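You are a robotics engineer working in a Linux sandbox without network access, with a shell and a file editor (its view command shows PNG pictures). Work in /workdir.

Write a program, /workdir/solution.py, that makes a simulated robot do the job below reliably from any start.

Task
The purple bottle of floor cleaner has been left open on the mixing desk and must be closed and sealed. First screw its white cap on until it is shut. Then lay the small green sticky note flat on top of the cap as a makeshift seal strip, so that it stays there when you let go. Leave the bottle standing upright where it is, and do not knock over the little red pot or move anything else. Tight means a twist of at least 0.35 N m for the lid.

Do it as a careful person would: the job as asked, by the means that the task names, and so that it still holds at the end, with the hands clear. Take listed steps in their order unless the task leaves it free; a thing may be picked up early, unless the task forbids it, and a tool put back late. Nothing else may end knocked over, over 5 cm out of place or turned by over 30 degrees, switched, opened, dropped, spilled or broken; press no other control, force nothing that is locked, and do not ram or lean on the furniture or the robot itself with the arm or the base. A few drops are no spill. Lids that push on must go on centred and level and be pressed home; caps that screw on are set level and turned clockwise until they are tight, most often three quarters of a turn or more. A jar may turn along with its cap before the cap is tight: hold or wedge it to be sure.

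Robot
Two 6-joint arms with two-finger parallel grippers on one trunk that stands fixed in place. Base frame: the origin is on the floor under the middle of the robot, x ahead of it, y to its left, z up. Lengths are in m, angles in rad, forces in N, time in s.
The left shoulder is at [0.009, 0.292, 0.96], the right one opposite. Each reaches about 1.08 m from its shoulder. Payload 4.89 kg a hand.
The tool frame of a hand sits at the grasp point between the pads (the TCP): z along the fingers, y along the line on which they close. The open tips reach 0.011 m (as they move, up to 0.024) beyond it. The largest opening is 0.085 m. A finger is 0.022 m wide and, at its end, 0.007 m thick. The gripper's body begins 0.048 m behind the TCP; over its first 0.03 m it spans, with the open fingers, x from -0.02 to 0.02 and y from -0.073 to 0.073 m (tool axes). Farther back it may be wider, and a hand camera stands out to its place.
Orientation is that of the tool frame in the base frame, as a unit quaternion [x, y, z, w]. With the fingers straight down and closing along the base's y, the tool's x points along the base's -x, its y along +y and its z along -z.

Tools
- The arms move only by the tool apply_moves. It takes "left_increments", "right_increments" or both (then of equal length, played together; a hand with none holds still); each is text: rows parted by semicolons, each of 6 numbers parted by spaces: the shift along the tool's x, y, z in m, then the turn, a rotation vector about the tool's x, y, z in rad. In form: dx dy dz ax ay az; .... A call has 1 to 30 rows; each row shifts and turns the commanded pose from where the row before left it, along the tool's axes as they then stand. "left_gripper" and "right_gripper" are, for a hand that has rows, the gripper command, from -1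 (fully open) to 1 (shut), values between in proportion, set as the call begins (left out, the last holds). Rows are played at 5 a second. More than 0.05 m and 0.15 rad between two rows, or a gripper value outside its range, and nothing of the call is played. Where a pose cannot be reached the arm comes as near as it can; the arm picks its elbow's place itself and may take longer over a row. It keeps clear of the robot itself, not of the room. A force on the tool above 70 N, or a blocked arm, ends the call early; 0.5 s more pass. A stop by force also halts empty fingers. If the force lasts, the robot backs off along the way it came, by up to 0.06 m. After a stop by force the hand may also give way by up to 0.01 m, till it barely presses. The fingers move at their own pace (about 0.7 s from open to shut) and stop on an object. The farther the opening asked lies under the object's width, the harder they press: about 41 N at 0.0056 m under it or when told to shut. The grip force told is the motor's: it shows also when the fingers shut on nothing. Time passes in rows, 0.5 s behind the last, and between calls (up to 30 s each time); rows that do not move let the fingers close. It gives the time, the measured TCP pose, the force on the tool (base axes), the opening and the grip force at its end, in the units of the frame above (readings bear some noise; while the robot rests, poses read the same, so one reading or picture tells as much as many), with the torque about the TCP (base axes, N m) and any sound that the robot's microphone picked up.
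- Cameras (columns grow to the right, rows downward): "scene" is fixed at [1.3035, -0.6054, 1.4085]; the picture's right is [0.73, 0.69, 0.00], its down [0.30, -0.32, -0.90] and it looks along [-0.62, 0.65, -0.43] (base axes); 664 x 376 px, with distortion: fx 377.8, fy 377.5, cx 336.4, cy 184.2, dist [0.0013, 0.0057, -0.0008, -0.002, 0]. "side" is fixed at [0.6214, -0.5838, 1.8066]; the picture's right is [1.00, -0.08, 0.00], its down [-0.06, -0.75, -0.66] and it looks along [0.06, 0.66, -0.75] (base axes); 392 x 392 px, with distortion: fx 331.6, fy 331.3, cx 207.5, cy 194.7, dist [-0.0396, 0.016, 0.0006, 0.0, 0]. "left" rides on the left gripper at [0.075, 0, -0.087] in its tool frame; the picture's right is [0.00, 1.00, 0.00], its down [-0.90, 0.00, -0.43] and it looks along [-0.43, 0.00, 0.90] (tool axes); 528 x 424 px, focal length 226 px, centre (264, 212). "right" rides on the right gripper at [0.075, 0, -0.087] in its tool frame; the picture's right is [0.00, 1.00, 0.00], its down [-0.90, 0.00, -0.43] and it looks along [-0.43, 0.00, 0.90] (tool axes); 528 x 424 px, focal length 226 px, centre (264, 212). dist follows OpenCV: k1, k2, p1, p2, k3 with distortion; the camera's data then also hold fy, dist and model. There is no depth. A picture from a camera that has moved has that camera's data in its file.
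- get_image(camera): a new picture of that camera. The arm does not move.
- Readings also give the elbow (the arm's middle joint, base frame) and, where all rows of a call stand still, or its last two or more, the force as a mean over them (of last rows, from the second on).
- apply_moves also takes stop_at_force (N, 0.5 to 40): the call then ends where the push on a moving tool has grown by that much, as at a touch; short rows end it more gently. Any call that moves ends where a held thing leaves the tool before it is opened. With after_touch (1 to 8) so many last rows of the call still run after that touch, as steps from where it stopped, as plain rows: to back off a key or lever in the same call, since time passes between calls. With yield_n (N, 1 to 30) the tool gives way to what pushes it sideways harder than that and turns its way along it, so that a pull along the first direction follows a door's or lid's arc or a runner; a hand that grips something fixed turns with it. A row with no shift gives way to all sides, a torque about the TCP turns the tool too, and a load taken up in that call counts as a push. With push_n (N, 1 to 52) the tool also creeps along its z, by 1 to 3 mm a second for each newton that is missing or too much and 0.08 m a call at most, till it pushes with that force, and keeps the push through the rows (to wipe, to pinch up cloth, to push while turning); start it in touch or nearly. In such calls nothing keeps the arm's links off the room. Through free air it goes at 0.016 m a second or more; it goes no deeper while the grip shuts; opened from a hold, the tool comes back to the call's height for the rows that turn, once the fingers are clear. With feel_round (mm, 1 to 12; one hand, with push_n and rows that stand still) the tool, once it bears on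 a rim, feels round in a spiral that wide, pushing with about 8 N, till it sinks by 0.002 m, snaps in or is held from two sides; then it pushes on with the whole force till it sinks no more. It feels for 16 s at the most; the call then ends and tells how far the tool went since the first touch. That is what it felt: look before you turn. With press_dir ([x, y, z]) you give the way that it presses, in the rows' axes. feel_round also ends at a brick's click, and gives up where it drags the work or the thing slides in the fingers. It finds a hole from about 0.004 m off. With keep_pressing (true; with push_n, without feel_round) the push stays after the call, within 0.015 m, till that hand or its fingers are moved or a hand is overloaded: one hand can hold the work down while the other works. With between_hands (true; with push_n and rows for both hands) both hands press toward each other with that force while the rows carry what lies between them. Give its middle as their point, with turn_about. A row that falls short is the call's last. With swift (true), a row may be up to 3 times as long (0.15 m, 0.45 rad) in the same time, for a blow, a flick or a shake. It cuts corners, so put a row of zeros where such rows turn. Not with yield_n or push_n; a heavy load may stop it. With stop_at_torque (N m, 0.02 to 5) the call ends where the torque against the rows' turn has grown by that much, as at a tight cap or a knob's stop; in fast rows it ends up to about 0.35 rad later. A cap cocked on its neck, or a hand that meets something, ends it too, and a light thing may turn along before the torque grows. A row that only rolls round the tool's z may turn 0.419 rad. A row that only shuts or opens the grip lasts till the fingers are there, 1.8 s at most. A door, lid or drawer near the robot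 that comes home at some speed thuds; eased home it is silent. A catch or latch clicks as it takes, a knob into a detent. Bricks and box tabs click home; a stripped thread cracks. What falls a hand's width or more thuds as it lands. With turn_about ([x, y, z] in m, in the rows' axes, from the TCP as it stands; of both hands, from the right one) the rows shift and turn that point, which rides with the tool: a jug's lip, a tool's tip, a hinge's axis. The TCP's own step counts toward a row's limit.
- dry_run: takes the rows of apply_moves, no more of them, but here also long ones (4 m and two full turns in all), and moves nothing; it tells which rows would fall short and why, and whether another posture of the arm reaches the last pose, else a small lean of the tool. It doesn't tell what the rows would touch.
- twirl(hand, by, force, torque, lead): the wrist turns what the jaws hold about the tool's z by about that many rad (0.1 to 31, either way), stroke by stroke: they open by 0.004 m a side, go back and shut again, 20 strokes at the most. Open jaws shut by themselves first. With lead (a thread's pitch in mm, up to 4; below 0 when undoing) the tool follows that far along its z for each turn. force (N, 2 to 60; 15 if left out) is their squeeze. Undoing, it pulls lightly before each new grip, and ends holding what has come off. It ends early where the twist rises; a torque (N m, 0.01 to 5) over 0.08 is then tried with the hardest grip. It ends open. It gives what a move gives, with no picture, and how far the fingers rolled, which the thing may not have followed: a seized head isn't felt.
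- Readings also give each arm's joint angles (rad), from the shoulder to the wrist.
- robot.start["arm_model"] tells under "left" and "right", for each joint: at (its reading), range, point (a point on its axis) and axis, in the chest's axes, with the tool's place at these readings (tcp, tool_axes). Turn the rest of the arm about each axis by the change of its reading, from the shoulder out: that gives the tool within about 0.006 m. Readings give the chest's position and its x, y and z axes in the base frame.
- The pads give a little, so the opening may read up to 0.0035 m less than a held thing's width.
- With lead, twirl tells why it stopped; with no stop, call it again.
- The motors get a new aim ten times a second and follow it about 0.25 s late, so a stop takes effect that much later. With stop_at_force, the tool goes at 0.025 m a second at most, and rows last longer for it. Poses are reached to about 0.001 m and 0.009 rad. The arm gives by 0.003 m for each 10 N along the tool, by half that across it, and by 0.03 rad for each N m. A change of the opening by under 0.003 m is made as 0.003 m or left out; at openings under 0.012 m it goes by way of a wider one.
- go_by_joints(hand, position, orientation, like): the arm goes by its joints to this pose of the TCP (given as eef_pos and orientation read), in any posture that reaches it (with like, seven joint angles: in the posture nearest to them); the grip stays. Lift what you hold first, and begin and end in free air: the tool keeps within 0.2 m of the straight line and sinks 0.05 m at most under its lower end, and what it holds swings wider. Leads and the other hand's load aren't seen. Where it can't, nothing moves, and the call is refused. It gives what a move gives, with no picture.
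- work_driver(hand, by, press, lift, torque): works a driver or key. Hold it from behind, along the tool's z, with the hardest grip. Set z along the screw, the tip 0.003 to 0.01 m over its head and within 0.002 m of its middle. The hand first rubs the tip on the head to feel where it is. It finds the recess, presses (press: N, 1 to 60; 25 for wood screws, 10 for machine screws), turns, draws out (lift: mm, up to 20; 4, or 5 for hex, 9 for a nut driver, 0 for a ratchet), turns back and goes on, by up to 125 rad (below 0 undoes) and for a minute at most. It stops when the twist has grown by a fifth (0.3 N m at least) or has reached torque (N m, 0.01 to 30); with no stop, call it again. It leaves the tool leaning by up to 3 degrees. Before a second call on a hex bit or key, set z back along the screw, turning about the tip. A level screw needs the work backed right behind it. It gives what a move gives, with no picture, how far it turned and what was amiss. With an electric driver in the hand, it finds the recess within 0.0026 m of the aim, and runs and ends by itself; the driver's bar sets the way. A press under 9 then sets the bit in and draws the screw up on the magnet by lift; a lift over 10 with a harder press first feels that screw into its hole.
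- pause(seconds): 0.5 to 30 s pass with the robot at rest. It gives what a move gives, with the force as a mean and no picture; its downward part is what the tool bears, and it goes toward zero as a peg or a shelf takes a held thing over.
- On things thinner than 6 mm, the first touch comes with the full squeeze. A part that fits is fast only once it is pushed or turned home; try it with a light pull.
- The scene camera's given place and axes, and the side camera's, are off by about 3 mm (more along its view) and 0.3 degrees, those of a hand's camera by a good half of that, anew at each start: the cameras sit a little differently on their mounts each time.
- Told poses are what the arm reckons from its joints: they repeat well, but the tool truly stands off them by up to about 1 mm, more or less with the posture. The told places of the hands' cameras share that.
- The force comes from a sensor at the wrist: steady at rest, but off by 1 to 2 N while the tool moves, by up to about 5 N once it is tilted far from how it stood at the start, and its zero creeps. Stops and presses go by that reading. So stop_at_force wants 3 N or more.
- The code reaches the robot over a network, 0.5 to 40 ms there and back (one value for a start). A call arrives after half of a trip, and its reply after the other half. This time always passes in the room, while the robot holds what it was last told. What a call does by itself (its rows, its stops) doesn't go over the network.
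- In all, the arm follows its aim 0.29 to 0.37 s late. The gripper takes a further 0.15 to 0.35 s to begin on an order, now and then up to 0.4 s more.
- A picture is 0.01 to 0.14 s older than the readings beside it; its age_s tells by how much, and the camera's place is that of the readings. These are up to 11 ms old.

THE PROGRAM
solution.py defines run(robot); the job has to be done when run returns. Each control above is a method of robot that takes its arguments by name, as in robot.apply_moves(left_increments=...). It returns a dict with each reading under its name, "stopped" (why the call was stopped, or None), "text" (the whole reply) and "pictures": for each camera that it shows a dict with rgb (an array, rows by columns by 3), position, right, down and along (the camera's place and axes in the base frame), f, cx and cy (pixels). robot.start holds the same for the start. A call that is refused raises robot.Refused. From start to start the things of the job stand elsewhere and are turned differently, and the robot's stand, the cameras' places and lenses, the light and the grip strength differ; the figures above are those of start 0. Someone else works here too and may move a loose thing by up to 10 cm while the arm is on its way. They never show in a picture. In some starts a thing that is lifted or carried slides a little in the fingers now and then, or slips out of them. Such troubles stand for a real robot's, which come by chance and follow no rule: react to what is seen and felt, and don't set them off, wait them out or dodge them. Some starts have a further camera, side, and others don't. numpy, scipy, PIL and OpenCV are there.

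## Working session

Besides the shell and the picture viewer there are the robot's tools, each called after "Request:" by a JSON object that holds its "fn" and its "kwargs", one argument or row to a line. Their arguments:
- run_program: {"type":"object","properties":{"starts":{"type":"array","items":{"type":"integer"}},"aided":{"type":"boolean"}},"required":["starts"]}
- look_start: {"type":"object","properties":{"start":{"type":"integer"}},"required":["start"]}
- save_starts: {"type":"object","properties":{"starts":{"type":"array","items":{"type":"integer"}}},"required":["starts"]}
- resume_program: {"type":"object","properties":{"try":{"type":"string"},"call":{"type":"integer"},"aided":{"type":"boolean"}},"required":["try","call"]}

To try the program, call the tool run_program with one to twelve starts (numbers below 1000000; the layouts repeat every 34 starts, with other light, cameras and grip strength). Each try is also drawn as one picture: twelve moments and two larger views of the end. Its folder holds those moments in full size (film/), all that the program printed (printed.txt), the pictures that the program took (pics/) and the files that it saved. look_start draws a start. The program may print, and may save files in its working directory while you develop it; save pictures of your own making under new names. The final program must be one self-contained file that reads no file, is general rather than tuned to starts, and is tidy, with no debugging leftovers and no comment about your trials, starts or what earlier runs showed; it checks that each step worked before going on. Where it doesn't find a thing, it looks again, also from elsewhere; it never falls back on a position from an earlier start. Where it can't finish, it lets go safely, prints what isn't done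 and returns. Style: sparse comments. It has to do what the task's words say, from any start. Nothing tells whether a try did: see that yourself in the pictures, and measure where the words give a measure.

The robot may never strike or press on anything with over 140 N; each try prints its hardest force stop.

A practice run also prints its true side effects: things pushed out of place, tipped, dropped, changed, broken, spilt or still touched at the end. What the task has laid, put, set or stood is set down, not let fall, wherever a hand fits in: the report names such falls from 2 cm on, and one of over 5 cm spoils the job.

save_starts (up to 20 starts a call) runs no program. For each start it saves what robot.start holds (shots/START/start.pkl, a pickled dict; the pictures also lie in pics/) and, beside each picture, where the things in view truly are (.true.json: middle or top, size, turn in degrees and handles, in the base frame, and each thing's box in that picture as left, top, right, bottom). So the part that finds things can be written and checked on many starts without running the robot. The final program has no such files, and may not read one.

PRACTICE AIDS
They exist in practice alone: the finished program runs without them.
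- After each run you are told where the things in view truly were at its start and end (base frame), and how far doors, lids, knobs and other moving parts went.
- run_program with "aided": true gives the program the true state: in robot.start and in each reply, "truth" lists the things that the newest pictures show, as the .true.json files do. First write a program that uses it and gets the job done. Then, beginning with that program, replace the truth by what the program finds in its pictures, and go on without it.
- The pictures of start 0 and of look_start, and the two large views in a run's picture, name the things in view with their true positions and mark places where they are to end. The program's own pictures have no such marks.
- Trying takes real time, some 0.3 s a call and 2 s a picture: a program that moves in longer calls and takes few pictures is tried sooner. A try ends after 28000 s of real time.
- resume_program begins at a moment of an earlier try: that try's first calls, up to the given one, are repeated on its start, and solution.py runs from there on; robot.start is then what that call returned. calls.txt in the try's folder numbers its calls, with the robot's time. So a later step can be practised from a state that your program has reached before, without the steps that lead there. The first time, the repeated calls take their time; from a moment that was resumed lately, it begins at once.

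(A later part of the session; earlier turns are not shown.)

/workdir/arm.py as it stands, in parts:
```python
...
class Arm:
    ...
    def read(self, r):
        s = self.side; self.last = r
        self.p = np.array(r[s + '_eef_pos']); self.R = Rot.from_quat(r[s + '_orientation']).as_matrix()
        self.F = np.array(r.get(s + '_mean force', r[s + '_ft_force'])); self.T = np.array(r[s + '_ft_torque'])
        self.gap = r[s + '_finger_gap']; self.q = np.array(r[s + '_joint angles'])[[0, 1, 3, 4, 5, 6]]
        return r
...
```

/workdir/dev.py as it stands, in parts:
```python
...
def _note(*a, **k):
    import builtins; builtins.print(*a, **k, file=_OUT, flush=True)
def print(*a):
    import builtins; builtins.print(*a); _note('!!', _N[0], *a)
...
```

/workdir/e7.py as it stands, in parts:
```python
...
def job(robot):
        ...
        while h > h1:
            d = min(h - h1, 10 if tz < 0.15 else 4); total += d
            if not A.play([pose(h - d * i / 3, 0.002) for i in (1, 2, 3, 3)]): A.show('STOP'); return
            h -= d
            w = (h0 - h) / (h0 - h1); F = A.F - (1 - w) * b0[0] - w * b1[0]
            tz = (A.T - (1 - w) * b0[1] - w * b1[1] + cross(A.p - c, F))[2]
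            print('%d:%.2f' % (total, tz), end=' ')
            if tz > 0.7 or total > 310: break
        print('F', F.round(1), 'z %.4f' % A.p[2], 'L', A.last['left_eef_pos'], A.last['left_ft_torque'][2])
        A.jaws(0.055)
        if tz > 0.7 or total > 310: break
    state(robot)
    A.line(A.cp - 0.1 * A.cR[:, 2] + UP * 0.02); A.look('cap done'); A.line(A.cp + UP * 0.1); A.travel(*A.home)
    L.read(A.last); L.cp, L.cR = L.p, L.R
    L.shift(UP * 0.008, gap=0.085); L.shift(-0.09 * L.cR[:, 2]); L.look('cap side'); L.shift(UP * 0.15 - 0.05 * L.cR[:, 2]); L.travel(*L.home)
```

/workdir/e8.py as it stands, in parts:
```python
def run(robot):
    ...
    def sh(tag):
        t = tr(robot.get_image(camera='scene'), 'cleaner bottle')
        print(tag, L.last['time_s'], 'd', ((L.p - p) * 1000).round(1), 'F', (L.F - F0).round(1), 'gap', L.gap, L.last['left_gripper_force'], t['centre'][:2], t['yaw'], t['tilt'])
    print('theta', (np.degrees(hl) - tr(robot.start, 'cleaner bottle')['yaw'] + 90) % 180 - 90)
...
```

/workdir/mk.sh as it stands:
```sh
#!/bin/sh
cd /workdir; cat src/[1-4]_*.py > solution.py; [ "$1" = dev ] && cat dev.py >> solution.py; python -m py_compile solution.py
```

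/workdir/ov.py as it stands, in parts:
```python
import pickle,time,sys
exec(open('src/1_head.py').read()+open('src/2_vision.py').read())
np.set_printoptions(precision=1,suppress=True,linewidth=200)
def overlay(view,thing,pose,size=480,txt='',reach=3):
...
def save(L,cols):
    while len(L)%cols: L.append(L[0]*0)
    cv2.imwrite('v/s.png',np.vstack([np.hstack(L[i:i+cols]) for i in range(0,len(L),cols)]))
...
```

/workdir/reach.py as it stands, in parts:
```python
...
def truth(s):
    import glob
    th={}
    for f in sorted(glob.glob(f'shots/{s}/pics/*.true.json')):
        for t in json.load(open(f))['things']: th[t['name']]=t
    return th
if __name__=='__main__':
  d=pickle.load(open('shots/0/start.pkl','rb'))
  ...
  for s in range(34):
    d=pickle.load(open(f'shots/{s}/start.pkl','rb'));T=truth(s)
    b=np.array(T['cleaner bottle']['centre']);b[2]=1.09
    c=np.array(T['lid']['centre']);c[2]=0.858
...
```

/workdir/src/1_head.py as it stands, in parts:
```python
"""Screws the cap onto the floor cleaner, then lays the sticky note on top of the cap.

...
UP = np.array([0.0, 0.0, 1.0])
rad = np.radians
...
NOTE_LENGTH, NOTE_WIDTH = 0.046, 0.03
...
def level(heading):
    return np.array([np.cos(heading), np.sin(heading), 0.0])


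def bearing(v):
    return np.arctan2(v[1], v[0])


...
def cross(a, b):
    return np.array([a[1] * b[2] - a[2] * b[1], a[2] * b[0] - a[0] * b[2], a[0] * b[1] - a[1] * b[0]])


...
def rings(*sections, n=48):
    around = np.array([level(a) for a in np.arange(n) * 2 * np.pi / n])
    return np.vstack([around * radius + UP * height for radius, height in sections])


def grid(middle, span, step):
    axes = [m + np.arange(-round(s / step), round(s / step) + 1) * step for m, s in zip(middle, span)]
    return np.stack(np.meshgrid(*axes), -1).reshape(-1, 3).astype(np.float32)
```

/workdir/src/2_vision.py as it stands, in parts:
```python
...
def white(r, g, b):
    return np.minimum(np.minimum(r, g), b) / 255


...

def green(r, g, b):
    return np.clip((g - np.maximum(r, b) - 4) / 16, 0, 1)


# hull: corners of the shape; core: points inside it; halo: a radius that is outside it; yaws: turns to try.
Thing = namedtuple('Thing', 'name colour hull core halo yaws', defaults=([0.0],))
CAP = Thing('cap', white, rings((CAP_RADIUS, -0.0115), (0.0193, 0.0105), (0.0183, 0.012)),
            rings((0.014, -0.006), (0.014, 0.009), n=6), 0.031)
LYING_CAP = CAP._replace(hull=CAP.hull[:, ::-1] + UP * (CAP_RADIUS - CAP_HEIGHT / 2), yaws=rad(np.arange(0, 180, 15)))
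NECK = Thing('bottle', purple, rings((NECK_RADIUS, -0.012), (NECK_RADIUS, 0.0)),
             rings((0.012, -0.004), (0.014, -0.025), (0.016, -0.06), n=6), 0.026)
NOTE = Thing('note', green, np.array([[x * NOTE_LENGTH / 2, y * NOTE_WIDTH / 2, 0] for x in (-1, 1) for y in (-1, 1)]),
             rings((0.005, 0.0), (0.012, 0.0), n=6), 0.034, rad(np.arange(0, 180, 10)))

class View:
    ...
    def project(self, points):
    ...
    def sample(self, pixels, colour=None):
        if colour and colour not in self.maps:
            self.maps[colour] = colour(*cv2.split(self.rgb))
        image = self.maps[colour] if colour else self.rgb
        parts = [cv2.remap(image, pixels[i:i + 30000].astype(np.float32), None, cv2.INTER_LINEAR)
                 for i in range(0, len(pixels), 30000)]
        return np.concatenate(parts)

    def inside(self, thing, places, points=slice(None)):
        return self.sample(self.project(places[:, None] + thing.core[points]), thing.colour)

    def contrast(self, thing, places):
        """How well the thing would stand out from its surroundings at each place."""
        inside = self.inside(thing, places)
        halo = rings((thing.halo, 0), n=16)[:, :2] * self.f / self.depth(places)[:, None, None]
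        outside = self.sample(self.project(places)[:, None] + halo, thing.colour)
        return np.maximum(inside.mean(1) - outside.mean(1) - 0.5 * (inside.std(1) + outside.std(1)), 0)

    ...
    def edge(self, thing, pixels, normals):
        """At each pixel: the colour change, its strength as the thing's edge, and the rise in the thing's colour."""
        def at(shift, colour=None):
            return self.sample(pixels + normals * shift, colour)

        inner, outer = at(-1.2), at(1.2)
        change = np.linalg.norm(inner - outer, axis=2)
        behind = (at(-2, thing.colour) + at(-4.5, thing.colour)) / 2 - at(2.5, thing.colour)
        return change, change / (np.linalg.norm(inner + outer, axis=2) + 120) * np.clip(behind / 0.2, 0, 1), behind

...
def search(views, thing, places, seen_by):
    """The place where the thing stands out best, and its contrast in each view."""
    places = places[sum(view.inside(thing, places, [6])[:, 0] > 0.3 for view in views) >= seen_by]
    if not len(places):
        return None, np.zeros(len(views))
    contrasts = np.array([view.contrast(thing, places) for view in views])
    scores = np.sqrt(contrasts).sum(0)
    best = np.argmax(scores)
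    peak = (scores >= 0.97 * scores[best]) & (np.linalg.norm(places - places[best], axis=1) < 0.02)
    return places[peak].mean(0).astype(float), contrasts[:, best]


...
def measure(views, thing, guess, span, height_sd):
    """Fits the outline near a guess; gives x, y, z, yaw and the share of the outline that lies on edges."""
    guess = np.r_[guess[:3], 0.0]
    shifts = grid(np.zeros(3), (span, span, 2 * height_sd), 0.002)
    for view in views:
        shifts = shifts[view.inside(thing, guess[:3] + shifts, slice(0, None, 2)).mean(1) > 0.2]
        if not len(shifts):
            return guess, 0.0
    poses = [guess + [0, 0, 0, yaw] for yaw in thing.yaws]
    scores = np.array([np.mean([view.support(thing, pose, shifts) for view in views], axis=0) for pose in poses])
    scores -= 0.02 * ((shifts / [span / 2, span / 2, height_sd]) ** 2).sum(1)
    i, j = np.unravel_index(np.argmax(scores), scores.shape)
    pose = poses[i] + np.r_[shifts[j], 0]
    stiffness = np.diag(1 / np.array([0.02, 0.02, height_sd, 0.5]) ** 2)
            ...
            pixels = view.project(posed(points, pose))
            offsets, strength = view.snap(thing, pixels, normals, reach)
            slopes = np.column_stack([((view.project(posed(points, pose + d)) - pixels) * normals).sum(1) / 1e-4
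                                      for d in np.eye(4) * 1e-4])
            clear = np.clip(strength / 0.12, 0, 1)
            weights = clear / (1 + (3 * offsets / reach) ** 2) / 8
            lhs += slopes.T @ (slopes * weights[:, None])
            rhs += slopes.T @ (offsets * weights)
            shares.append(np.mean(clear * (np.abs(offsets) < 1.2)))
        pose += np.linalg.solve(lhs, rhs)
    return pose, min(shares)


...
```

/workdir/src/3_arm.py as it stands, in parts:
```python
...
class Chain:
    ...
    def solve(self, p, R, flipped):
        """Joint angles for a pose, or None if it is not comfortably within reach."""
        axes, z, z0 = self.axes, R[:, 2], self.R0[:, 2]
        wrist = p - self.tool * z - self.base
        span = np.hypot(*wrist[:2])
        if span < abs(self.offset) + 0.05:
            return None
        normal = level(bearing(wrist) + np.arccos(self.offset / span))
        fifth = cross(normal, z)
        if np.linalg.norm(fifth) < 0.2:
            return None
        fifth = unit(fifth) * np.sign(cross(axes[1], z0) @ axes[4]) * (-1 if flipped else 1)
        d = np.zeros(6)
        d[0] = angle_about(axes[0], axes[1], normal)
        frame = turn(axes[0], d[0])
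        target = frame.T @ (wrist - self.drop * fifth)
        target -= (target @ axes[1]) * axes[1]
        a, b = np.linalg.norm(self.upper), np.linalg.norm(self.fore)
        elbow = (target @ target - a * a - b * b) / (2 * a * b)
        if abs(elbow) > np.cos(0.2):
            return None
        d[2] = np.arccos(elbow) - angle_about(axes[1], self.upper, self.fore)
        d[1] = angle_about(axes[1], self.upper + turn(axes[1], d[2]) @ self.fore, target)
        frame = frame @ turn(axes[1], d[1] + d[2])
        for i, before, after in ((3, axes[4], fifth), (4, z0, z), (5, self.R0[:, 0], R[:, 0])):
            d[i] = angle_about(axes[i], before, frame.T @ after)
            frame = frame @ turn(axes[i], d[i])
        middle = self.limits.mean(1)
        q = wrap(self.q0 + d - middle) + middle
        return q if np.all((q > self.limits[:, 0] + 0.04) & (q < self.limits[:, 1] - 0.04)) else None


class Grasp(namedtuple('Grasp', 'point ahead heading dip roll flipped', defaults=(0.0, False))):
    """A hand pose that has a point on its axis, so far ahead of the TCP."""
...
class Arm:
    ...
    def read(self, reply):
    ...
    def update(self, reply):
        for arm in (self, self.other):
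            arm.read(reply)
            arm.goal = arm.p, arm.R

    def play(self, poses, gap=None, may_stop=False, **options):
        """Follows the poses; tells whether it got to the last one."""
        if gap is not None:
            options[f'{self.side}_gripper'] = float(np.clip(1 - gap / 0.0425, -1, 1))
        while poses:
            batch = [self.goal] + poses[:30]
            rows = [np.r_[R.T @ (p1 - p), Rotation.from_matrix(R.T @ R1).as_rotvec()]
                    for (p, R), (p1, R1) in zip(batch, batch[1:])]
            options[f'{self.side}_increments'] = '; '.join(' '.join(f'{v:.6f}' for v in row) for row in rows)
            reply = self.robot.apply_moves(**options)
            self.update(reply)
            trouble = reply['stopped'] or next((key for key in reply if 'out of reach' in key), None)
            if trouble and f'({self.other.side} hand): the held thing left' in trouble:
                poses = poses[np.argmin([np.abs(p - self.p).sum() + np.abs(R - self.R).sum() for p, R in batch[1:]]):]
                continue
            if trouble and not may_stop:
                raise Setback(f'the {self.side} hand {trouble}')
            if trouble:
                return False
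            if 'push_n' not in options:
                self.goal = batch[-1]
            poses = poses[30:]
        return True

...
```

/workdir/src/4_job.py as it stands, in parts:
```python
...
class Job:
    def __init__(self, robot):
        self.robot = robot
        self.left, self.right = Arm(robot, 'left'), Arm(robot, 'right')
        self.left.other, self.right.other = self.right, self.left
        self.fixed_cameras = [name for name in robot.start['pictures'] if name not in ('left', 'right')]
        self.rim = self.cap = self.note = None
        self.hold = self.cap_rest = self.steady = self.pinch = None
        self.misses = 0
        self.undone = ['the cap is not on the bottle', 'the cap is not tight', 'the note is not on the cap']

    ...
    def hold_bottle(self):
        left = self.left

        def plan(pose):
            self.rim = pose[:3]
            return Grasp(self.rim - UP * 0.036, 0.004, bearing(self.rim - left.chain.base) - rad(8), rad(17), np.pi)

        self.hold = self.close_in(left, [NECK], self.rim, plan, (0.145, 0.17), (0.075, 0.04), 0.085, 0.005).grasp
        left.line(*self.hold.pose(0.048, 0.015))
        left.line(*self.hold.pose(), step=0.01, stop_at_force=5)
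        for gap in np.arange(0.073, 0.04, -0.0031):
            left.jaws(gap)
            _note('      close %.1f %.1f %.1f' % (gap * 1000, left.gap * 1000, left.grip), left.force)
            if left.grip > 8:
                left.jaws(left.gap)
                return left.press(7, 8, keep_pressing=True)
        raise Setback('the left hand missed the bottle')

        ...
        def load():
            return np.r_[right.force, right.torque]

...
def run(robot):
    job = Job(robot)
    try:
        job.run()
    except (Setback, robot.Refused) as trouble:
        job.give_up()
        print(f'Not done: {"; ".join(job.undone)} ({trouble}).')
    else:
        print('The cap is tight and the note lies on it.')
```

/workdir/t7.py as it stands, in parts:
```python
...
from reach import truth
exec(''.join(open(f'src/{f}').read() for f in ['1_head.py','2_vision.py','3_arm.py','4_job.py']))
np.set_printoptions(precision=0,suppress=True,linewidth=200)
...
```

```bash
cd /workdir && cat > mock.py <<'E'
"""kinematic mock: python mock.py layouts reps [move]"""
import pickle,sys,re,traceback,builtins
from reach import truth
from multiprocessing import Pool
SRC=''.join(open(f'src/{f}').read() for f in ['1_head.py','2_vision.py','3_arm.py','4_job.py'])
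def one(arg):
    s,seed,move=arg
    import numpy as np
    out=[]; G={'_note':lambda *a,**k:None,'_true':lambda t:None,'print':lambda *a:out.append(' '.join(map(str,a)))}
    exec(SRC,G); H={}
    exec(SRC.replace('np.cos(0.2)','np.cos(0.06)').replace('np.cos(0.15)','np.cos(0.06)').replace('+ 0.04) & (q < self.limits[:, 1] - 0.04)',') & (q < self.limits[:, 1])').replace('np.linalg.norm(fifth) < 0.2','np.linalg.norm(fifth) < 0.03'),H)
    globals().update({k:G[k] for k in 'UP rad level bearing Rotation CAP LYING_CAP NECK NOTE Grasp'.split()})
    rng=np.random.default_rng(seed*100+s); st=pickle.load(open(f'shots/{s}/start.pkl','rb')); T=truth(s)
    W={'bottle':np.array(T['cleaner bottle']['centre'])+UP*.109,'cap':np.array(T['lid']['centre']),'note':np.array(T['sticky note']['centre'])}
    yaw=rad(T['sticky note']['yaw']); S={'held':None,'turned':0,'note':None,'lying':False,'upside':False}
    if move:
        for k in move.split(','):
            if k=='upside': S['upside']=True; continue
            for _ in range(100):
                p=W[k]+level(rng.uniform(0,7))*rng.uniform(0.03,0.1)
                if all(np.linalg.norm((p-W[o])[:2])>0.085 for o in W if o!=k) and np.hypot(p[0],p[1])<1.06: W[k]=p; break
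    pot=W['note'].copy()
    class Rob:
        class Refused(Exception): pass
        start=st
        def __init__(r):
            r.ch={a:H['Chain'](st,a) for a in('left','right')}; r.r=dict(st); r.n=0; r.minc={}
        def pose(r,a): return np.array(r.r[a+'_eef_pos']),Rotation.from_quat(r.r[a+'_orientation']).as_matrix()
        def set(r,a,p,R,q):
            r.r[a+'_eef_pos']=p; r.r[a+'_orientation']=Rotation.from_matrix(R).as_quat(); r.r[a+'_joint angles']=np.insert(q,2,0)
            if a=='right' and S['held'] is not None and not S.get('on'): W['cap']=p+R@S['held']
            if a=='left' and S['note'] is not None: W['note']=p+R@S['note']
            c=p+Grasp.HAND[:,:3]@R.T; b=W['bottle']
            for name,d in (('bottle',np.maximum(np.linalg.norm((c-b)[:,:2],axis=1)-np.interp(b[2]-c[:,2],[0.02,0.06],[0.017,0.045]),c[:,2]-b[2]-0.02)-Grasp.HAND[:,3]),
                           ('desk',c[6:,2]-Grasp.HAND[6:,3]-0.844),('pot',np.maximum(np.linalg.norm((c-pot)[:,:2],axis=1)-0.014,c[:,2]-0.894)-Grasp.HAND[:,3])):
                if name!='desk' and np.linalg.norm((p-(b if name=='bottle' else pot))[:2])<0.06: d=d[6:]
                key=a[0]+name
                if d.min()<r.minc.get(key,(1,))[0]: r.minc[key]=(d.min(),[f.name for f in traceback.extract_stack() if f.filename=='<string>'][-4:-1])
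        def go_by_joints(r,hand,position,orientation,like):
            R=Rotation.from_quat(orientation).as_matrix(); r.set(hand,np.array(position),R,np.delete(like,2)); return dict(r.r)
        def apply_moves(r,**k):
            r.n+=1; a='left' if 'left_increments' in k else 'right'; p,R=r.pose(a); q=np.delete(r.r[a+'_joint angles'],2); ch=r.ch[a]; extra={}
            if a+'_gripper' in k:
                gap=0.0425*(1-k[a+'_gripper']); tip=p+0.01*R[:,2]; w=0
                if a=='left' and np.linalg.norm(p-W['bottle']+UP*.036)<0.03: w=0.064
                if a=='right' and np.linalg.norm(tip-W['cap']-UP*.005)<0.015:
                    w=0.039
                    if gap<w: S['held']=R.T@(W['cap']-p); S['R']=R
                if a=='right' and gap>0.04 and S['held'] is not None:
                    S['held']=None
                    if np.linalg.norm(W['cap']-W['bottle'])<0.02: S['on']=True
                    else:
                        W['cap'][2]=0.853
                        if S['upside'] and np.abs(R[2,0]-S['R'][2,0])>0.5: S['upside']=False; S['lying']=True; S['lyaw']=bearing(R[:,2])
                if a=='right' and gap<0.01 and S['lying']: S['lying']=False
                if a=='right' and np.linalg.norm(tip-pot+UP*.036)<0.025: w=0.0275
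                if a=='left' and gap<0.003 and np.linalg.norm(tip-W['note'])<0.04: w=0.0004; S['note']=R.T@(W['note']-p)
                if a=='left' and gap>0.005 and S['note'] is not None:
                    S['note']=None
                    if np.linalg.norm(W['note']-W['cap'])<0.04: W['note'][2]=W['cap'][2]+0.012
                r.r[a+'_finger_gap']=max(gap,w); r.r[a+'_gripper_force']=30*(gap<w)
            for row in k[a+'_increments'].split(';'):
                v=np.array(row.split(),float)
                if np.linalg.norm(v[:3])>0.0501 or np.linalg.norm(v[3:])>0.1501: raise r.Refused('row too long')
                R0=R; p=p+R@v[:3]; R=R@Rotation.from_rotvec(v[3:]).as_matrix()
                q1=ch.solve(p,R,q[4]*ch.q0[4]<0)
                if q1 is None or np.abs(q1-q).max()>1.0:
                    extra[a+' hand out of reach']=1; out.append('OOR '+str([f.name for f in traceback.extract_stack() if f.filename=='<string>'][-5:-1])); break
                q=q1; r.set(a,p,R,q)
                if a=='right' and S['held'] is not None and S.get('on'): S['turned']-=G['wrap'](bearing(R[:,2])-bearing(R0[:,2]))
                if 'stop_at_force' in k and a=='right' and S['held'] is not None and not S.get('on') and np.linalg.norm((W['cap']-W['bottle'])[:2])<0.02 and W['cap'][2]<W['bottle'][2]+0.011: break
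            r.r['right_ft_torque']=np.array([0,0,0.7*(S['turned']>rad(260) and S['held'] is not None)])
            return {**r.r,**extra,'stopped':None}
        def get_image(r,camera):
            if camera not in('left','right'): return {'pictures':{camera:st['pictures'][camera]}}
            p,R=r.pose(camera)
            return {'pictures':{camera:dict(rgb=np.zeros((424,528,3),np.uint8),position=p+R@[.075,0,-.087],right=R[:,1],down=R@[-.9,0,-.43],along=R@[-.43,0,.9],f=226,cx=264,cy=212)}}
    def meas(views,thing,guess,span,sd):
        p=W[thing.name]; px=views[-1].project(p[None])[0]
        ok=np.linalg.norm((p-guess[:3])[:2],np.inf)<span+0.003 and 5<px[0]<523 and 5<px[1]<419
        if thing.name=='cap' and (thing is LYING_CAP)!=S['lying']: ok=False
        return (np.r_[p+rng.normal(0,1,3)*[.002,.002,.001],S.get('lyaw',0) if thing.name=='cap' else yaw+rng.normal(0,.02)],0.9) if ok else (np.r_[guess[:3],0],0.1)
    G['measure']=meas; G['spot']=lambda views,shapes,places:W[shapes[0].name]+rng.normal(0,1,3)*[.006,.006,.004]
    G['search']=lambda *a:(W['bottle'],None); G['View'].hollow=lambda v,c,n:S['upside'] or S['lying'] and rng.random()<.5
    G['View'].inside=lambda *a,**k:np.ones((1,12))
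    r=Rob(); SB=G['Setback']
    def init(e,m): Exception.__init__(e,m+' @'+'/'.join([f.name for f in traceback.extract_stack() if f.filename=='<string>'][-4:]))
    SB.__init__=init
    G['run'](r)
    bad=[o for o in dict.fromkeys(out) if 'is tight and' not in o]
    col={k:(round(v[0]*1000),v[1]) for k,v in r.minc.items() if v[0]<-0.004}
    return s,seed,r.n,any('is tight and' in o for o in out),bad,col,{k:(v[:2]*1000).round().tolist() for k,v in (('b',W['bottle']),('n',pot))}
if __name__=='__main__':
    L=range(34) if sys.argv[1]=='all' else map(int,sys.argv[1].split(',')); mv=sys.argv[3] if len(sys.argv)>3 else ''
    res=Pool().map(one,[(s,k,mv) for s in L for k in range(int(sys.argv[2]))],1)
    seen=set()
    for s,seed,n,ok,bad,col,pos in res:
        key=(s,ok,tuple(bad[:1]),tuple(col))
        if (bad or col) and key not in seen: seen.add(key); print(s,seed,'OK' if ok else 'FAIL',[b[:130] for b in bad[:2]],col or '',pos if mv else '')
    print(sum(r[3] for r in res),'of',len(res),'calls',max(r[2] for r in res))
E
nproc; python - <<'E'
import re
p='/workdir/src/4_job.py'; s=open(p).read()
s=s.replace("""            _note('      close %.1f %.1f %.1f' % (gap * 1000, left.gap * 1000, left.grip), left.force)\n""","")
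open(p,'w').write(s)
E
time python mock.py all 3
```

```text
2
0 0 OK ["OOR ['run', 'retry', 'screw_cap', 'line']", 'Setback: the right hand right hand out of reach @retry/screw_cap/line/play'] {'rdesk': (-18, ['take_note', 'peel_note', 'line'])} 
0 1 FAIL ["OOR ['run', 'retry', 'screw_cap', 'line']", 'Setback: the right hand right hand out of reach @retry/screw_cap/line/play'] {'rdesk': (-11, ['put_cap_on', 'pick_cap', 'line'])} 
0 2 OK [] {'rdesk': (-18, ['take_note', 'peel_note', 'line'])} 
1 0 OK [] {'rdesk': (-17, ['take_note', 'peel_note', 'line'])} 
2 0 OK [] {'rdesk': (-17, ['take_note', 'peel_note', 'line'])} 
2 2 FAIL ['Setback: the right hand cannot reach the neck @run/retry/put_cap_on/turning_range', 'Setback: the right hand cannot reach the neck @retry/put_cap_on/sight_neck/turning_range']  
3 0 OK [] {'rdesk': (-18, ['take_note', 'peel_note', 'line'])} 
4 0 OK [] {'rdesk': (-19, ['take_note', 'peel_note', 'line'])} 
5 0 OK [] {'rdesk': (-18, ['take_note', 'peel_note', 'line'])} 
6 0 OK [] {'rdesk': (-11, ['put_cap_on', 'pick_cap', 'line'])} 
7 0 FAIL ["OOR ['run', 'retry', 'screw_cap', 'line']", 'Setback: the right hand right hand out of reach @retry/screw_cap/line/play'] {'rdesk': (-13, ['put_cap_on', 'pick_cap', 'line'])} 
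7 2 OK ["OOR ['run', 'retry', 'put_cap_on', 'line']", 'Setback: the right hand right hand out of reach @retry/put_cap_on/line/play'] {'rdesk': (-17, ['take_note', 'peel_note', 'line'])} 
8 0 FAIL ['Setback: the cap is not seen on the neck @run/retry/screw_cap/sight_cap', 'Setback: the cap jams before it is down @run/run/retry/screw_cap'] {'rdesk': (-12, ['put_cap_on', 'pick_cap', 'line'])} 
8 1 OK [] {'rdesk': (-19, ['take_note', 'peel_note', 'line'])} 
9 0 OK [] {'rdesk': (-17, ['take_note', 'peel_note', 'line'])} 
10 0 OK [] {'rdesk': (-17, ['take_note', 'peel_note', 'line'])} 
11 0 FAIL ['Setback: the cap is not seen on the neck @run/retry/screw_cap/sight_cap', 'Setback: the cap jams before it is down @run/run/retry/screw_cap'] {'rdesk': (-10, ['put_cap_on', 'pick_cap', 'line'])} 
11 1 OK [] {'rdesk': (-18, ['take_note', 'peel_note', 'line'])} 
12 0 OK [] {'rdesk': (-20, ['take_note', 'peel_note', 'line'])} 
13 0 OK [] {'rdesk': (-19, ['peel_note', 'jaws', 'wait'])} 
14 0 OK [] {'rdesk': (-17, ['take_note', 'peel_note', 'line'])} 
15 0 FAIL ['Setback: the right hand cannot reach its place @put_cap_on/sight_neck/close_in/travel', "OOR ['leave_cap', 'rise', 'shift', 'line']"]  
16 0 FAIL ["OOR ['run', 'retry', 'screw_cap', 'line']", 'Setback: the right hand right hand out of reach @retry/screw_cap/line/play'] {'rdesk': (-10, ['put_cap_on', 'pick_cap', 'line'])} 
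16 1 OK [] {'rdesk': (-19, ['take_note', 'peel_note', 'line'])} 
17 0 OK [] {'rdesk': (-16, ['peel_note', 'jaws', 'wait'])} 
18 0 FAIL ['Setback: the right hand cannot reach its place @put_cap_on/sight_neck/close_in/travel', "OOR ['leave_cap', 'rise', 'shift', 'line']"]  
18 1 OK [] {'rdesk': (-19, ['take_note', 'peel_note', 'line'])} 
19 0 OK [] {'rdesk': (-18, ['take_note', 'peel_note', 'line'])} 
20 0 OK [] {'rdesk': (-19, ['take_note', 'peel_note', 'line'])} 
20 1 FAIL ['Setback: the cap is not seen on the neck @run/retry/screw_cap/sight_cap', 'Setback: the cap jams before it is down @run/run/retry/screw_cap'] {'rdesk': (-11, ['put_cap_on', 'pick_cap', 'line'])} 
21 0 OK ["OOR ['run', 'retry', 'screw_cap', 'line']", 'Setback: the right hand right hand out of reach @retry/screw_cap/line/play'] {'rdesk': (-18, ['take_note', 'peel_note', 'line'])} 
21 2 OK [] {'rdesk': (-18, ['peel_note', 'jaws', 'wait'])} 
22 0 OK [] {'rdesk': (-16, ['take_note', 'peel_note', 'line'])} 
23 0 OK [] {'rdesk': (-19, ['take_note', 'peel_note', 'line'])} 
24 0 OK [] {'rdesk': (-18, ['take_note', 'peel_note', 'line'])} 
25 0 OK [] {'rdesk': (-18, ['take_note', 'peel_note', 'line'])} 
26 0 OK [] {'rdesk': (-17, ['take_note', 'peel_note', 'line'])} 
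27 0 FAIL ['Setback: the left hand cannot reach its place @move_note/take_note/close_in/travel', 'Not done: the note is not on the cap (the left hand cannot reach its place @move_note/take_note/close_in/travel).'] {'rdesk': (-12, ['put_cap_on', 'pick_cap', 'line'])} 
28 0 OK [] {'rdesk': (-18, ['take_note', 'peel_note', 'line'])} 
29 0 OK [] {'rdesk': (-18, ['take_note', 'peel_note', 'line'])} 
30 0 OK [] {'rdesk': (-19, ['take_note', 'peel_note', 'line'])} 
30 1 FAIL ['Setback: the cap is not seen on the neck @run/retry/screw_cap/sight_cap', 'Setback: the cap jams before it is down @run/run/retry/screw_cap'] {'rdesk': (-13, ['put_cap_on', 'pick_cap', 'line'])} 
31 0 OK ["OOR ['run', 'retry', 'screw_cap', 'line']", 'Setback: the right hand right hand out of reach @retry/screw_cap/line/play'] {'rdesk': (-16, ['peel_note', 'jaws', 'wait'])} 
31 1 OK [] {'rdesk': (-19, ['take_note', 'peel_note', 'line'])} 
32 0 FAIL ['Setback: the right hand cannot reach its place @put_cap_on/find_cap/close_in/travel', 'Not done: the cap is not on the bottle; the cap is not tight; the note is not on the cap (the right hand cannot reach its place @p']  
32 1 OK [] {'rdesk': (-16, ['take_note', 'peel_note', 'line'])} 
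33 0 OK [] {'rdesk': (-19, ['take_note', 'peel_note', 'line'])} 
33 1 OK ["OOR ['run', 'retry', 'screw_cap', 'line']", 'Setback: the right hand right hand out of reach @retry/screw_cap/line/play'] {'rdesk': (-16, ['take_note', 'peel_note', 'line'])} 
84 of 102 calls 255
real	0m32.552s
user	1m2.665s
sys	0m1.354s
```

```bash
cd /workdir && cp -r src src_031 && python - <<'E'
def sub(p, pairs):
    s=open(p).read()
    for a,b in pairs:
        assert s.count(a)==1,(p,a,s.count(a)); s=s.replace(a,b)
    open(p,'w').write(s)
sub('src/1_head.py',[
("""    return np.clip((g - np.maximum(r, b) - 4) / 16, 0, 1)
""","""    return np.clip((g - np.maximum(r, b) - 4) / 16, 0, 1)


def paper(r, g, b):
    \"\"\"Pale green, which strong light bleaches to white.\"\"\"
    return g / 255 * (0.8 + 0.3 * green(r, g, b))
""")] if 'def green' in open('src/1_head.py').read() else [])
E
grep -n "def green" src/*.py; grep -n "thing.colour" src/*.py
```

```text
src/2_vision.py:11:def green(r, g, b):
src/2_vision.py:59:        return self.sample(self.project(places[:, None] + thing.core[points]), thing.colour)
src/2_vision.py:65:        outside = self.sample(self.project(places)[:, None] + halo, thing.colour)
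src/2_vision.py:106:        behind = (at(-2, thing.colour) + at(-4.5, thing.colour)) / 2 - at(2.5, thing.colour)
```

```bash
cd /workdir && cat > ed.py <<'E'
def sub(p, pairs):
    p='/workdir/src/'+p; s=open(p).read()
    for a,b in pairs:
        assert s.count(a)==1,(p,a,s.count(a)); s=s.replace(a,b)
    open(p,'w').write(s)
E
python - <<'E'
from ed import sub
sub('2_vision.py',[
("""    return np.clip((g - np.maximum(r, b) - 4) / 16, 0, 1)
""","""    return np.clip((g - np.maximum(r, b) - 4) / 16, 0, 1)


def paper(r, g, b):
    \"\"\"Pale green, which strong light bleaches to white.\"\"\"
    return np.clip((g - 60) / 160, 0, 1) * (0.8 + 0.3 * green(r, g, b))
"""),
("""# hull: corners of the shape; core: points inside it; halo: a radius that is outside it; yaws: turns to try.
Thing = namedtuple('Thing', 'name colour hull core halo yaws', defaults=([0.0],))
CAP = Thing('cap', white, rings""","""# colour tells the thing from others, tone from its background; hull: the corners of its shape;
# core: points inside it; halo: a radius that is outside it; yaws: the turns to try.
Thing = namedtuple('Thing', 'name colour tone hull core halo yaws', defaults=([0.0],))
CAP = Thing('cap', white, white, rings"""),
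("Thing('bottle', purple, ","Thing('bottle', purple, purple, "),
("""NOTE = Thing('note', green, np.array([[x * NOTE_LENGTH / 2, y * NOTE_WIDTH / 2, 0] for x in (-1, 1) for y in (-1, 1)]),
             rings((0.005, 0.0), (0.012, 0.0), n=6), 0.034,""","""NOTE = Thing('note', green, paper, grid((0, 0, 0), (1, 1, 0), 1) * [NOTE_LENGTH / 2, NOTE_WIDTH / 2, 0],
             rings((0.004, 0.0), (0.008, 0.0), (0.012, 0.0), n=6), 0.034,"""),
("""    def inside(self, thing, places, points=slice(None)):
        return self.sample(self.project(places[:, None] + thing.core[points]), thing.colour)
""","""    def around(self, places, offsets, colour):
        return self.sample(self.project(places[:, None] + offsets), colour)

    def shows(self, thing, pose):
        return self.around(pose[None, :3], thing.core, thing.colour).mean() > 0.12
"""),
("inside = self.inside(thing, places)","inside = self.around(places, thing.core, thing.colour)"),
("(at(-2, thing.colour) + at(-4.5, thing.colour)) / 2 - at(2.5, thing.colour)","(at(-2, thing.tone) + at(-4.5, thing.tone)) / 2 - at(2.5, thing.tone)"),
("the rise in the thing's colour","the rise in tone"),
("view.inside(thing, places, [6])[:, 0] > 0.3","view.around(places, thing.core[6], thing.colour)[:, 0] > 0.3"),
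("view.inside(thing, guess[:3] + shifts, slice(0, None, 2)).mean(1) > 0.2","view.around(guess[:3] + shifts, thing.core[::2], thing.tone).mean(1) > 0.2"),
("shares.append(np.mean(clear * (np.abs(offsets) < 1.2)))","shares.append(np.mean(clear * (np.abs(offsets) < 1.2)) * view.shows(thing, pose))"),
])
E
sed -i "s/G\['View'\].inside=.*/G['View'].shows=lambda *a:True/" mock.py; head -12 ov.py; cat > rem2.py <<'E'
from ov import *
import glob
from multiprocessing import Pool
TH={'cap':CAP,'lying':LYING_CAP,'bottle':NECK,'note':NOTE}
def err(views,pose,t):
    u=level(bearing(views[-1].axes[2])); M=np.array([u,cross(UP,u),UP]); return M@(pose[:3]-t[0])*1000
def f(d):
    out=[]
    for i,e in enumerate(pickle.load(open(d+'/log.pkl','rb'))):
        if e[0]!='measure' or not e[5] or e[2]!=sys.argv[2]: continue
        views=[View(p) for p in e[1]]; t0=time.time(); pose,q=measure(views,TH[e[2]],e[3],*e[4])
        a,b=err(views,e[6],e[5]),err(views,pose,e[5]); g=min(v.around(pose[None,:3],TH[e[2]].core,TH[e[2]].colour).mean() for v in views)
        if np.abs(a-b).max()>1.0 or abs(q-e[7])>0.12 or q<0.65 or g<0.4: out.append(f'{d[5:]} {i} n{len(views)} old {a} {e[7]:.2f} new {b} {q:.2f} g{g:.2f} {time.time()-t0:.1f}s')
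    return out
if __name__=='__main__':
    for o in Pool().map(f,sorted(glob.glob(f'runs/{sys.argv[1]}_*'))):
        for l in o: print(l)
E
./mk.sh; time python rem2.py 031 note
```

```text
import pickle,time,sys
exec(open('src/1_head.py').read()+open('src/2_vision.py').read())
np.set_printoptions(precision=1,suppress=True,linewidth=200)
def overlay(view,thing,pose,size=480,txt='',reach=3):
    pts,nr=view.outline(thing,pose); px=view.project(posed(pts,pose)); off,st=view.snap(thing,px,nr,reach)
    c=(px.min(0)+px.max(0))/2; n=int((px.max(0)-px.min(0)).max()*1.25+10); k=size/n
    M=np.array([[k,0,size/2-k*c[0]],[0,k,size/2-k*c[1]]])
    im=cv2.warpAffine(view.rgb[...,::-1].astype(np.uint8),M,(size,size),flags=cv2.INTER_CUBIC)
    for p,q,s in zip(px,px+nr*off[:,None],st):
        cv2.circle(im,tuple(int(v) for v in M@[*p,1]),1,(0,255,255),-1)
        cv2.circle(im,tuple(int(v) for v in M@[*q,1]),2,(0,0,255) if s>0.12 else (255,128,0),-1)
    cv2.putText(im,txt,(4,14),0,0.45,(0,255,0),1)
031_start0 29 n2 old [ 0.2 -0.4  1.5] 0.99 new [-2.3 -0.5  2.7] 0.99 g1.00 0.2s
031_start0 32 n1 old [ 0.1 -0.4  0.2] 0.61 new [ 0.1 -0.8  0.3] 0.62 g1.00 0.2s
031_start1 32 n2 old [-0.5  0.3 -0.3] 1.00 new [-4.6  0.1  1.8] 1.00 g1.00 0.2s
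031_start1 35 n1 old [-1.8 -6.   0.1] 0.72 new [-1.5 -0.7 -0.2] 0.70 g1.00 0.2s
031_start11 20 n1 old [-4.4  6.8 -0.7] 0.47 new [-3.4  0.8  1.4] 1.00 g0.46 0.9s
031_start11 22 n1 old [31.6  7.7 -0.1] 0.40 new [-3.2  0.4  1.4] 1.00 g0.49 0.9s
031_start11 24 n1 old [-3.   0.4  0.8] 0.83 new [-3.5  0.4  1.3] 1.00 g0.80 0.9s
031_start11 25 n2 old [-1.9  0.7 -0.5] 0.81 new [-2.4  0.8  0.1] 1.00 g0.81 1.3s
031_start11 28 n2 old [-0.1  0.5 -1.5] 0.72 new [-3.8  0.3  0.4] 0.99 g0.66 0.3s
031_start11 31 n1 old [ 4.  -0.   1.2] 0.33 new [-2.9 -0.3  1.2] 0.55 g0.52 0.3s
031_start11 32 n1 old [  66.1   32.8 -110.5] 0.00 new [  70.6   24.3 -111.4] 0.00 g0.00 0.2s
031_start14 37 n2 old [0.5 2.  0.8] 0.90 new [-3.   1.8  2.5] 1.00 g1.00 0.3s
031_start14 40 n1 old [-1.2 -0.2  0.5] 0.65 new [-1.3 -0.2  0.5] 0.65 g1.00 0.2s
031_start27 26 n1 old [ 2.9  7.7 -1.1] 0.44 new [0.6 0.9 3.2] 1.00 g0.53 0.8s
031_start27 28 n1 old [1.9 1.1 1.4] 0.80 new [0.5 1.  3. ] 1.00 g0.81 0.7s
031_start3 24 n2 old [-1.1  2.   1.2] 1.00 new [-2.9  1.9  2.2] 1.00 g1.00 0.2s
031_start3 27 n1 old [ 1.  -0.   0.3] 0.63 new [ 1.  -0.2  0.2] 0.59 g1.00 0.3s
031_start5 23 n2 old [-0.5  1.1  1.8] 0.82 new [-3.9  0.9  3.5] 0.95 g1.00 0.3s
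031_start5 26 n1 old [-1.2 -7.6  2. ] 0.73 new [-0.8 -1.   1.9] 0.68 g1.00 0.2s
031_start7 25 n2 old [ 1.7 -2.   1.4] 0.99 new [ 0.2 -2.   2.1] 1.00 g1.00 0.3s
031_start7 28 n1 old [-0.8 -6.9 -0.5] 0.59 new [-0.7 -6.8 -0.5] 0.57 g1.00 0.2s
031_start8 25 n2 old [ 2.1 -2.6  1.8] 0.80 new [ 0.6 -2.7  2.5] 0.88 g1.00 0.3s
031_start8 28 n1 old [1.  0.4 0.1] 0.56 new [ 1.   0.2 -0. ] 0.58 g1.00 0.2s
031_start8 29 n1 old [ 3.3 -5.9 -3.5] 0.69 new [ 2.6 -0.4 -3. ] 0.89 g0.79 0.3s
031_start9 32 n1 old [-0.  -0.2  1. ] 0.56 new [ 0.3 -0.8  0.8] 0.61 g1.00 0.2s
real	0m26.804s
user	0m44.784s
sys	0m3.484s
```

```bash
cd /workdir && cat > t8.py <<'E'
from ov import *
TH={'cap':CAP,'lying':LYING_CAP,'bottle':NECK,'note':NOTE}
L=[]
for a in sys.argv[2:]:
    run,idx=a.split(':'); log=pickle.load(open(f'runs/{run}/log.pkl','rb'))
    for i in map(int,idx.split(',')):
        e=log[i]; views=[View(p) for p in e[1]]; pose,q=measure(views,TH[e[2]],e[3],*e[4])
        L.append(overlay(views[-1],TH[e[2]],pose,300,f'{run} {i} {q:.2f}'))
save(L,int(sys.argv[1]))
E
python t8.py 5 031_start7:28,29 031_start1:35,36 031_start11:31 031_start8:28,29 031_start0:32,33 031_start5:26; for s in 0 1 3 5 7 8 9 14; do grep -a "note1" runs/031_start$s/dev.txt | tail -2 | tr '\n' '|'; echo; done
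```

```text
   32 c217 note1 q0.61 err [ 0.1 -0.4  0.2] tilt 13 yaw -9|   33 c228 note1 q0.74 err [-0.8  1.3  2.9] tilt 0 yaw -0|
   35 c208 note1 q0.72 err [-1.8 -6.   0.1] tilt 13 yaw -8|   36 c219 note1 q0.81 err [-3.6  0.4  3.2] tilt 0 yaw 0|
   27 c183 note1 q0.63 err [ 1.  -0.   0.3] tilt 13 yaw -4|   28 c194 note1 q0.91 err [-1.4  0.1  5.1] tilt 0 yaw -0|
   26 c167 note1 q0.73 err [-1.2 -7.6  2. ] tilt 13 yaw -9|   27 c178 note1 q0.90 err [ 1.3 -2.2 -0.8] tilt 0 yaw -0|
   28 c190 note1 q0.59 err [-0.8 -6.9 -0.5] tilt 13 yaw -10|   29 c201 note1 q0.76 err [-1.5 -0.1  1.6] tilt 0 yaw -0|
   28 c194 note1 q0.56 err [1.  0.4 0.1] tilt 13 yaw -8|   29 c205 note1 q0.69 err [ 3.3 -5.9 -3.5] tilt 0 yaw -1|
   32 c191 note1 q0.56 err [-0.  -0.2  1. ] tilt 13 yaw -7|   33 c202 note1 q0.83 err [ 0.3 -1.3  1.6] tilt 0 yaw -0|
   40 c231 note1 q0.65 err [-1.2 -0.2  0.5] tilt 13 yaw -7|   41 c242 note1 q0.82 err [-1.5 -0.3  0.5] tilt 0 yaw -0|
```

View /workdir/v/s.png

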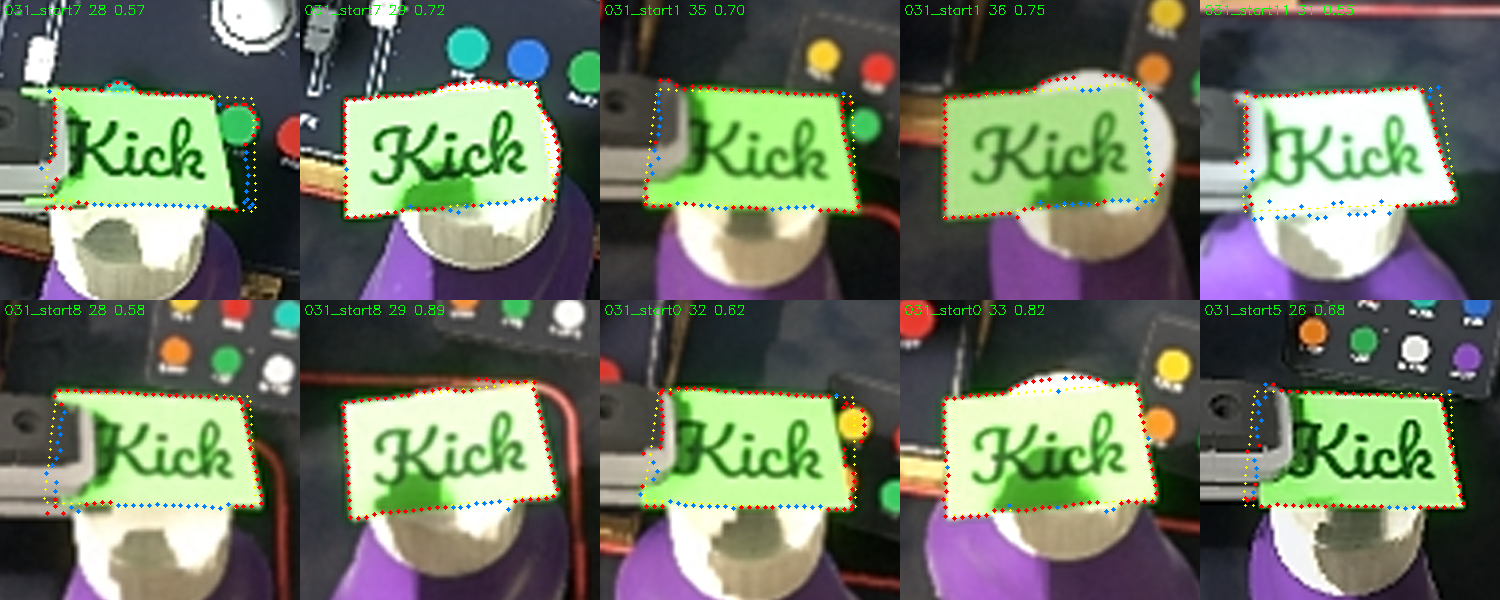

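```bash
cd /workdir && cat > t9.py <<'E'
from ov import *
import glob
for d in sorted(glob.glob(f'runs/{sys.argv[1]}_*')):
    log=[e for e in pickle.load(open(d+'/log.pkl','rb')) if e[0]=='measure']
    if len(log)<4 or [e[2] for e in log[-3:]]!=['cap','note','note'] or not log[-1][5]: continue
    c,h,f=log[-3:]; u=level(bearing(View(f[1][0]).axes[2])); M=np.array([u,-cross(UP,u)])*1000; top=c[5][0]
    print(d[5:],'(along view, to right) cap seen',M@(c[6][:3]-top),'held true',M@(h[5][0]-top),'held seen',M@(h[6][:3]-top),'final',M@(f[5][0]-top),'seen',M@(f[6][:3]-top))
E
python t9.py 031
```

```text
031_start0 (along view, to right) cap seen [-1.2 -0.7] held true [0. 0.] held seen [0.1 0.4] final [-2.4 -3.2] seen [-3.2 -4.5]
031_start1 (along view, to right) cap seen [-3.9 -0.2] held true [-5.6 -0.7] held seen [-7.4  5.3] final [-2.4 -9.6] seen [-5.9 -9.9]
031_start11 (along view, to right) cap seen [1.2 3.6] held true [5.1 3.7] held seen [3.3 0.2] final [-199.1    8.4] seen [-133.1  -24.4]
031_start14 (along view, to right) cap seen [-1.2  0.4] held true [-2.8 -0.6] held seen [-4.  -0.4] final [ 0.3 -1.4] seen [-1.2 -1.1]
031_start27 (along view, to right) cap seen [-1.7 -3.1] held true [-109.4  -49.3] held seen [-106.5  -57. ] final [-109.4  -49.3] seen [-107.5  -50.4]
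031_start3 (along view, to right) cap seen [-1.7 -0.1] held true [-5.   0.4] held seen [-4.   0.5] final [-2.6 -4.4] seen [-4.  -4.5]
031_start5 (along view, to right) cap seen [1.1 2.1] held true [0.6 2.2] held seen [-0.6  9.7] final [ 1.7 -5.6] seen [ 2.9 -3.4]
031_start7 (along view, to right) cap seen [-2.   0.6] held true [ 0.9 -0.5] held seen [0.1 6.4] final [-0.5 -6.7] seen [-2.  -6.6]
031_start8 (along view, to right) cap seen [2.9 0.8] held true [6.3 1. ] held seen [7.3 0.6] final [2.1 0.8] seen [5.4 6.7]
031_start9 (along view, to right) cap seen [0.2 1.5] held true [1.3 2.9] held seen [1.2 3.1] final [0. 0.] seen [0.3 1.3]
```

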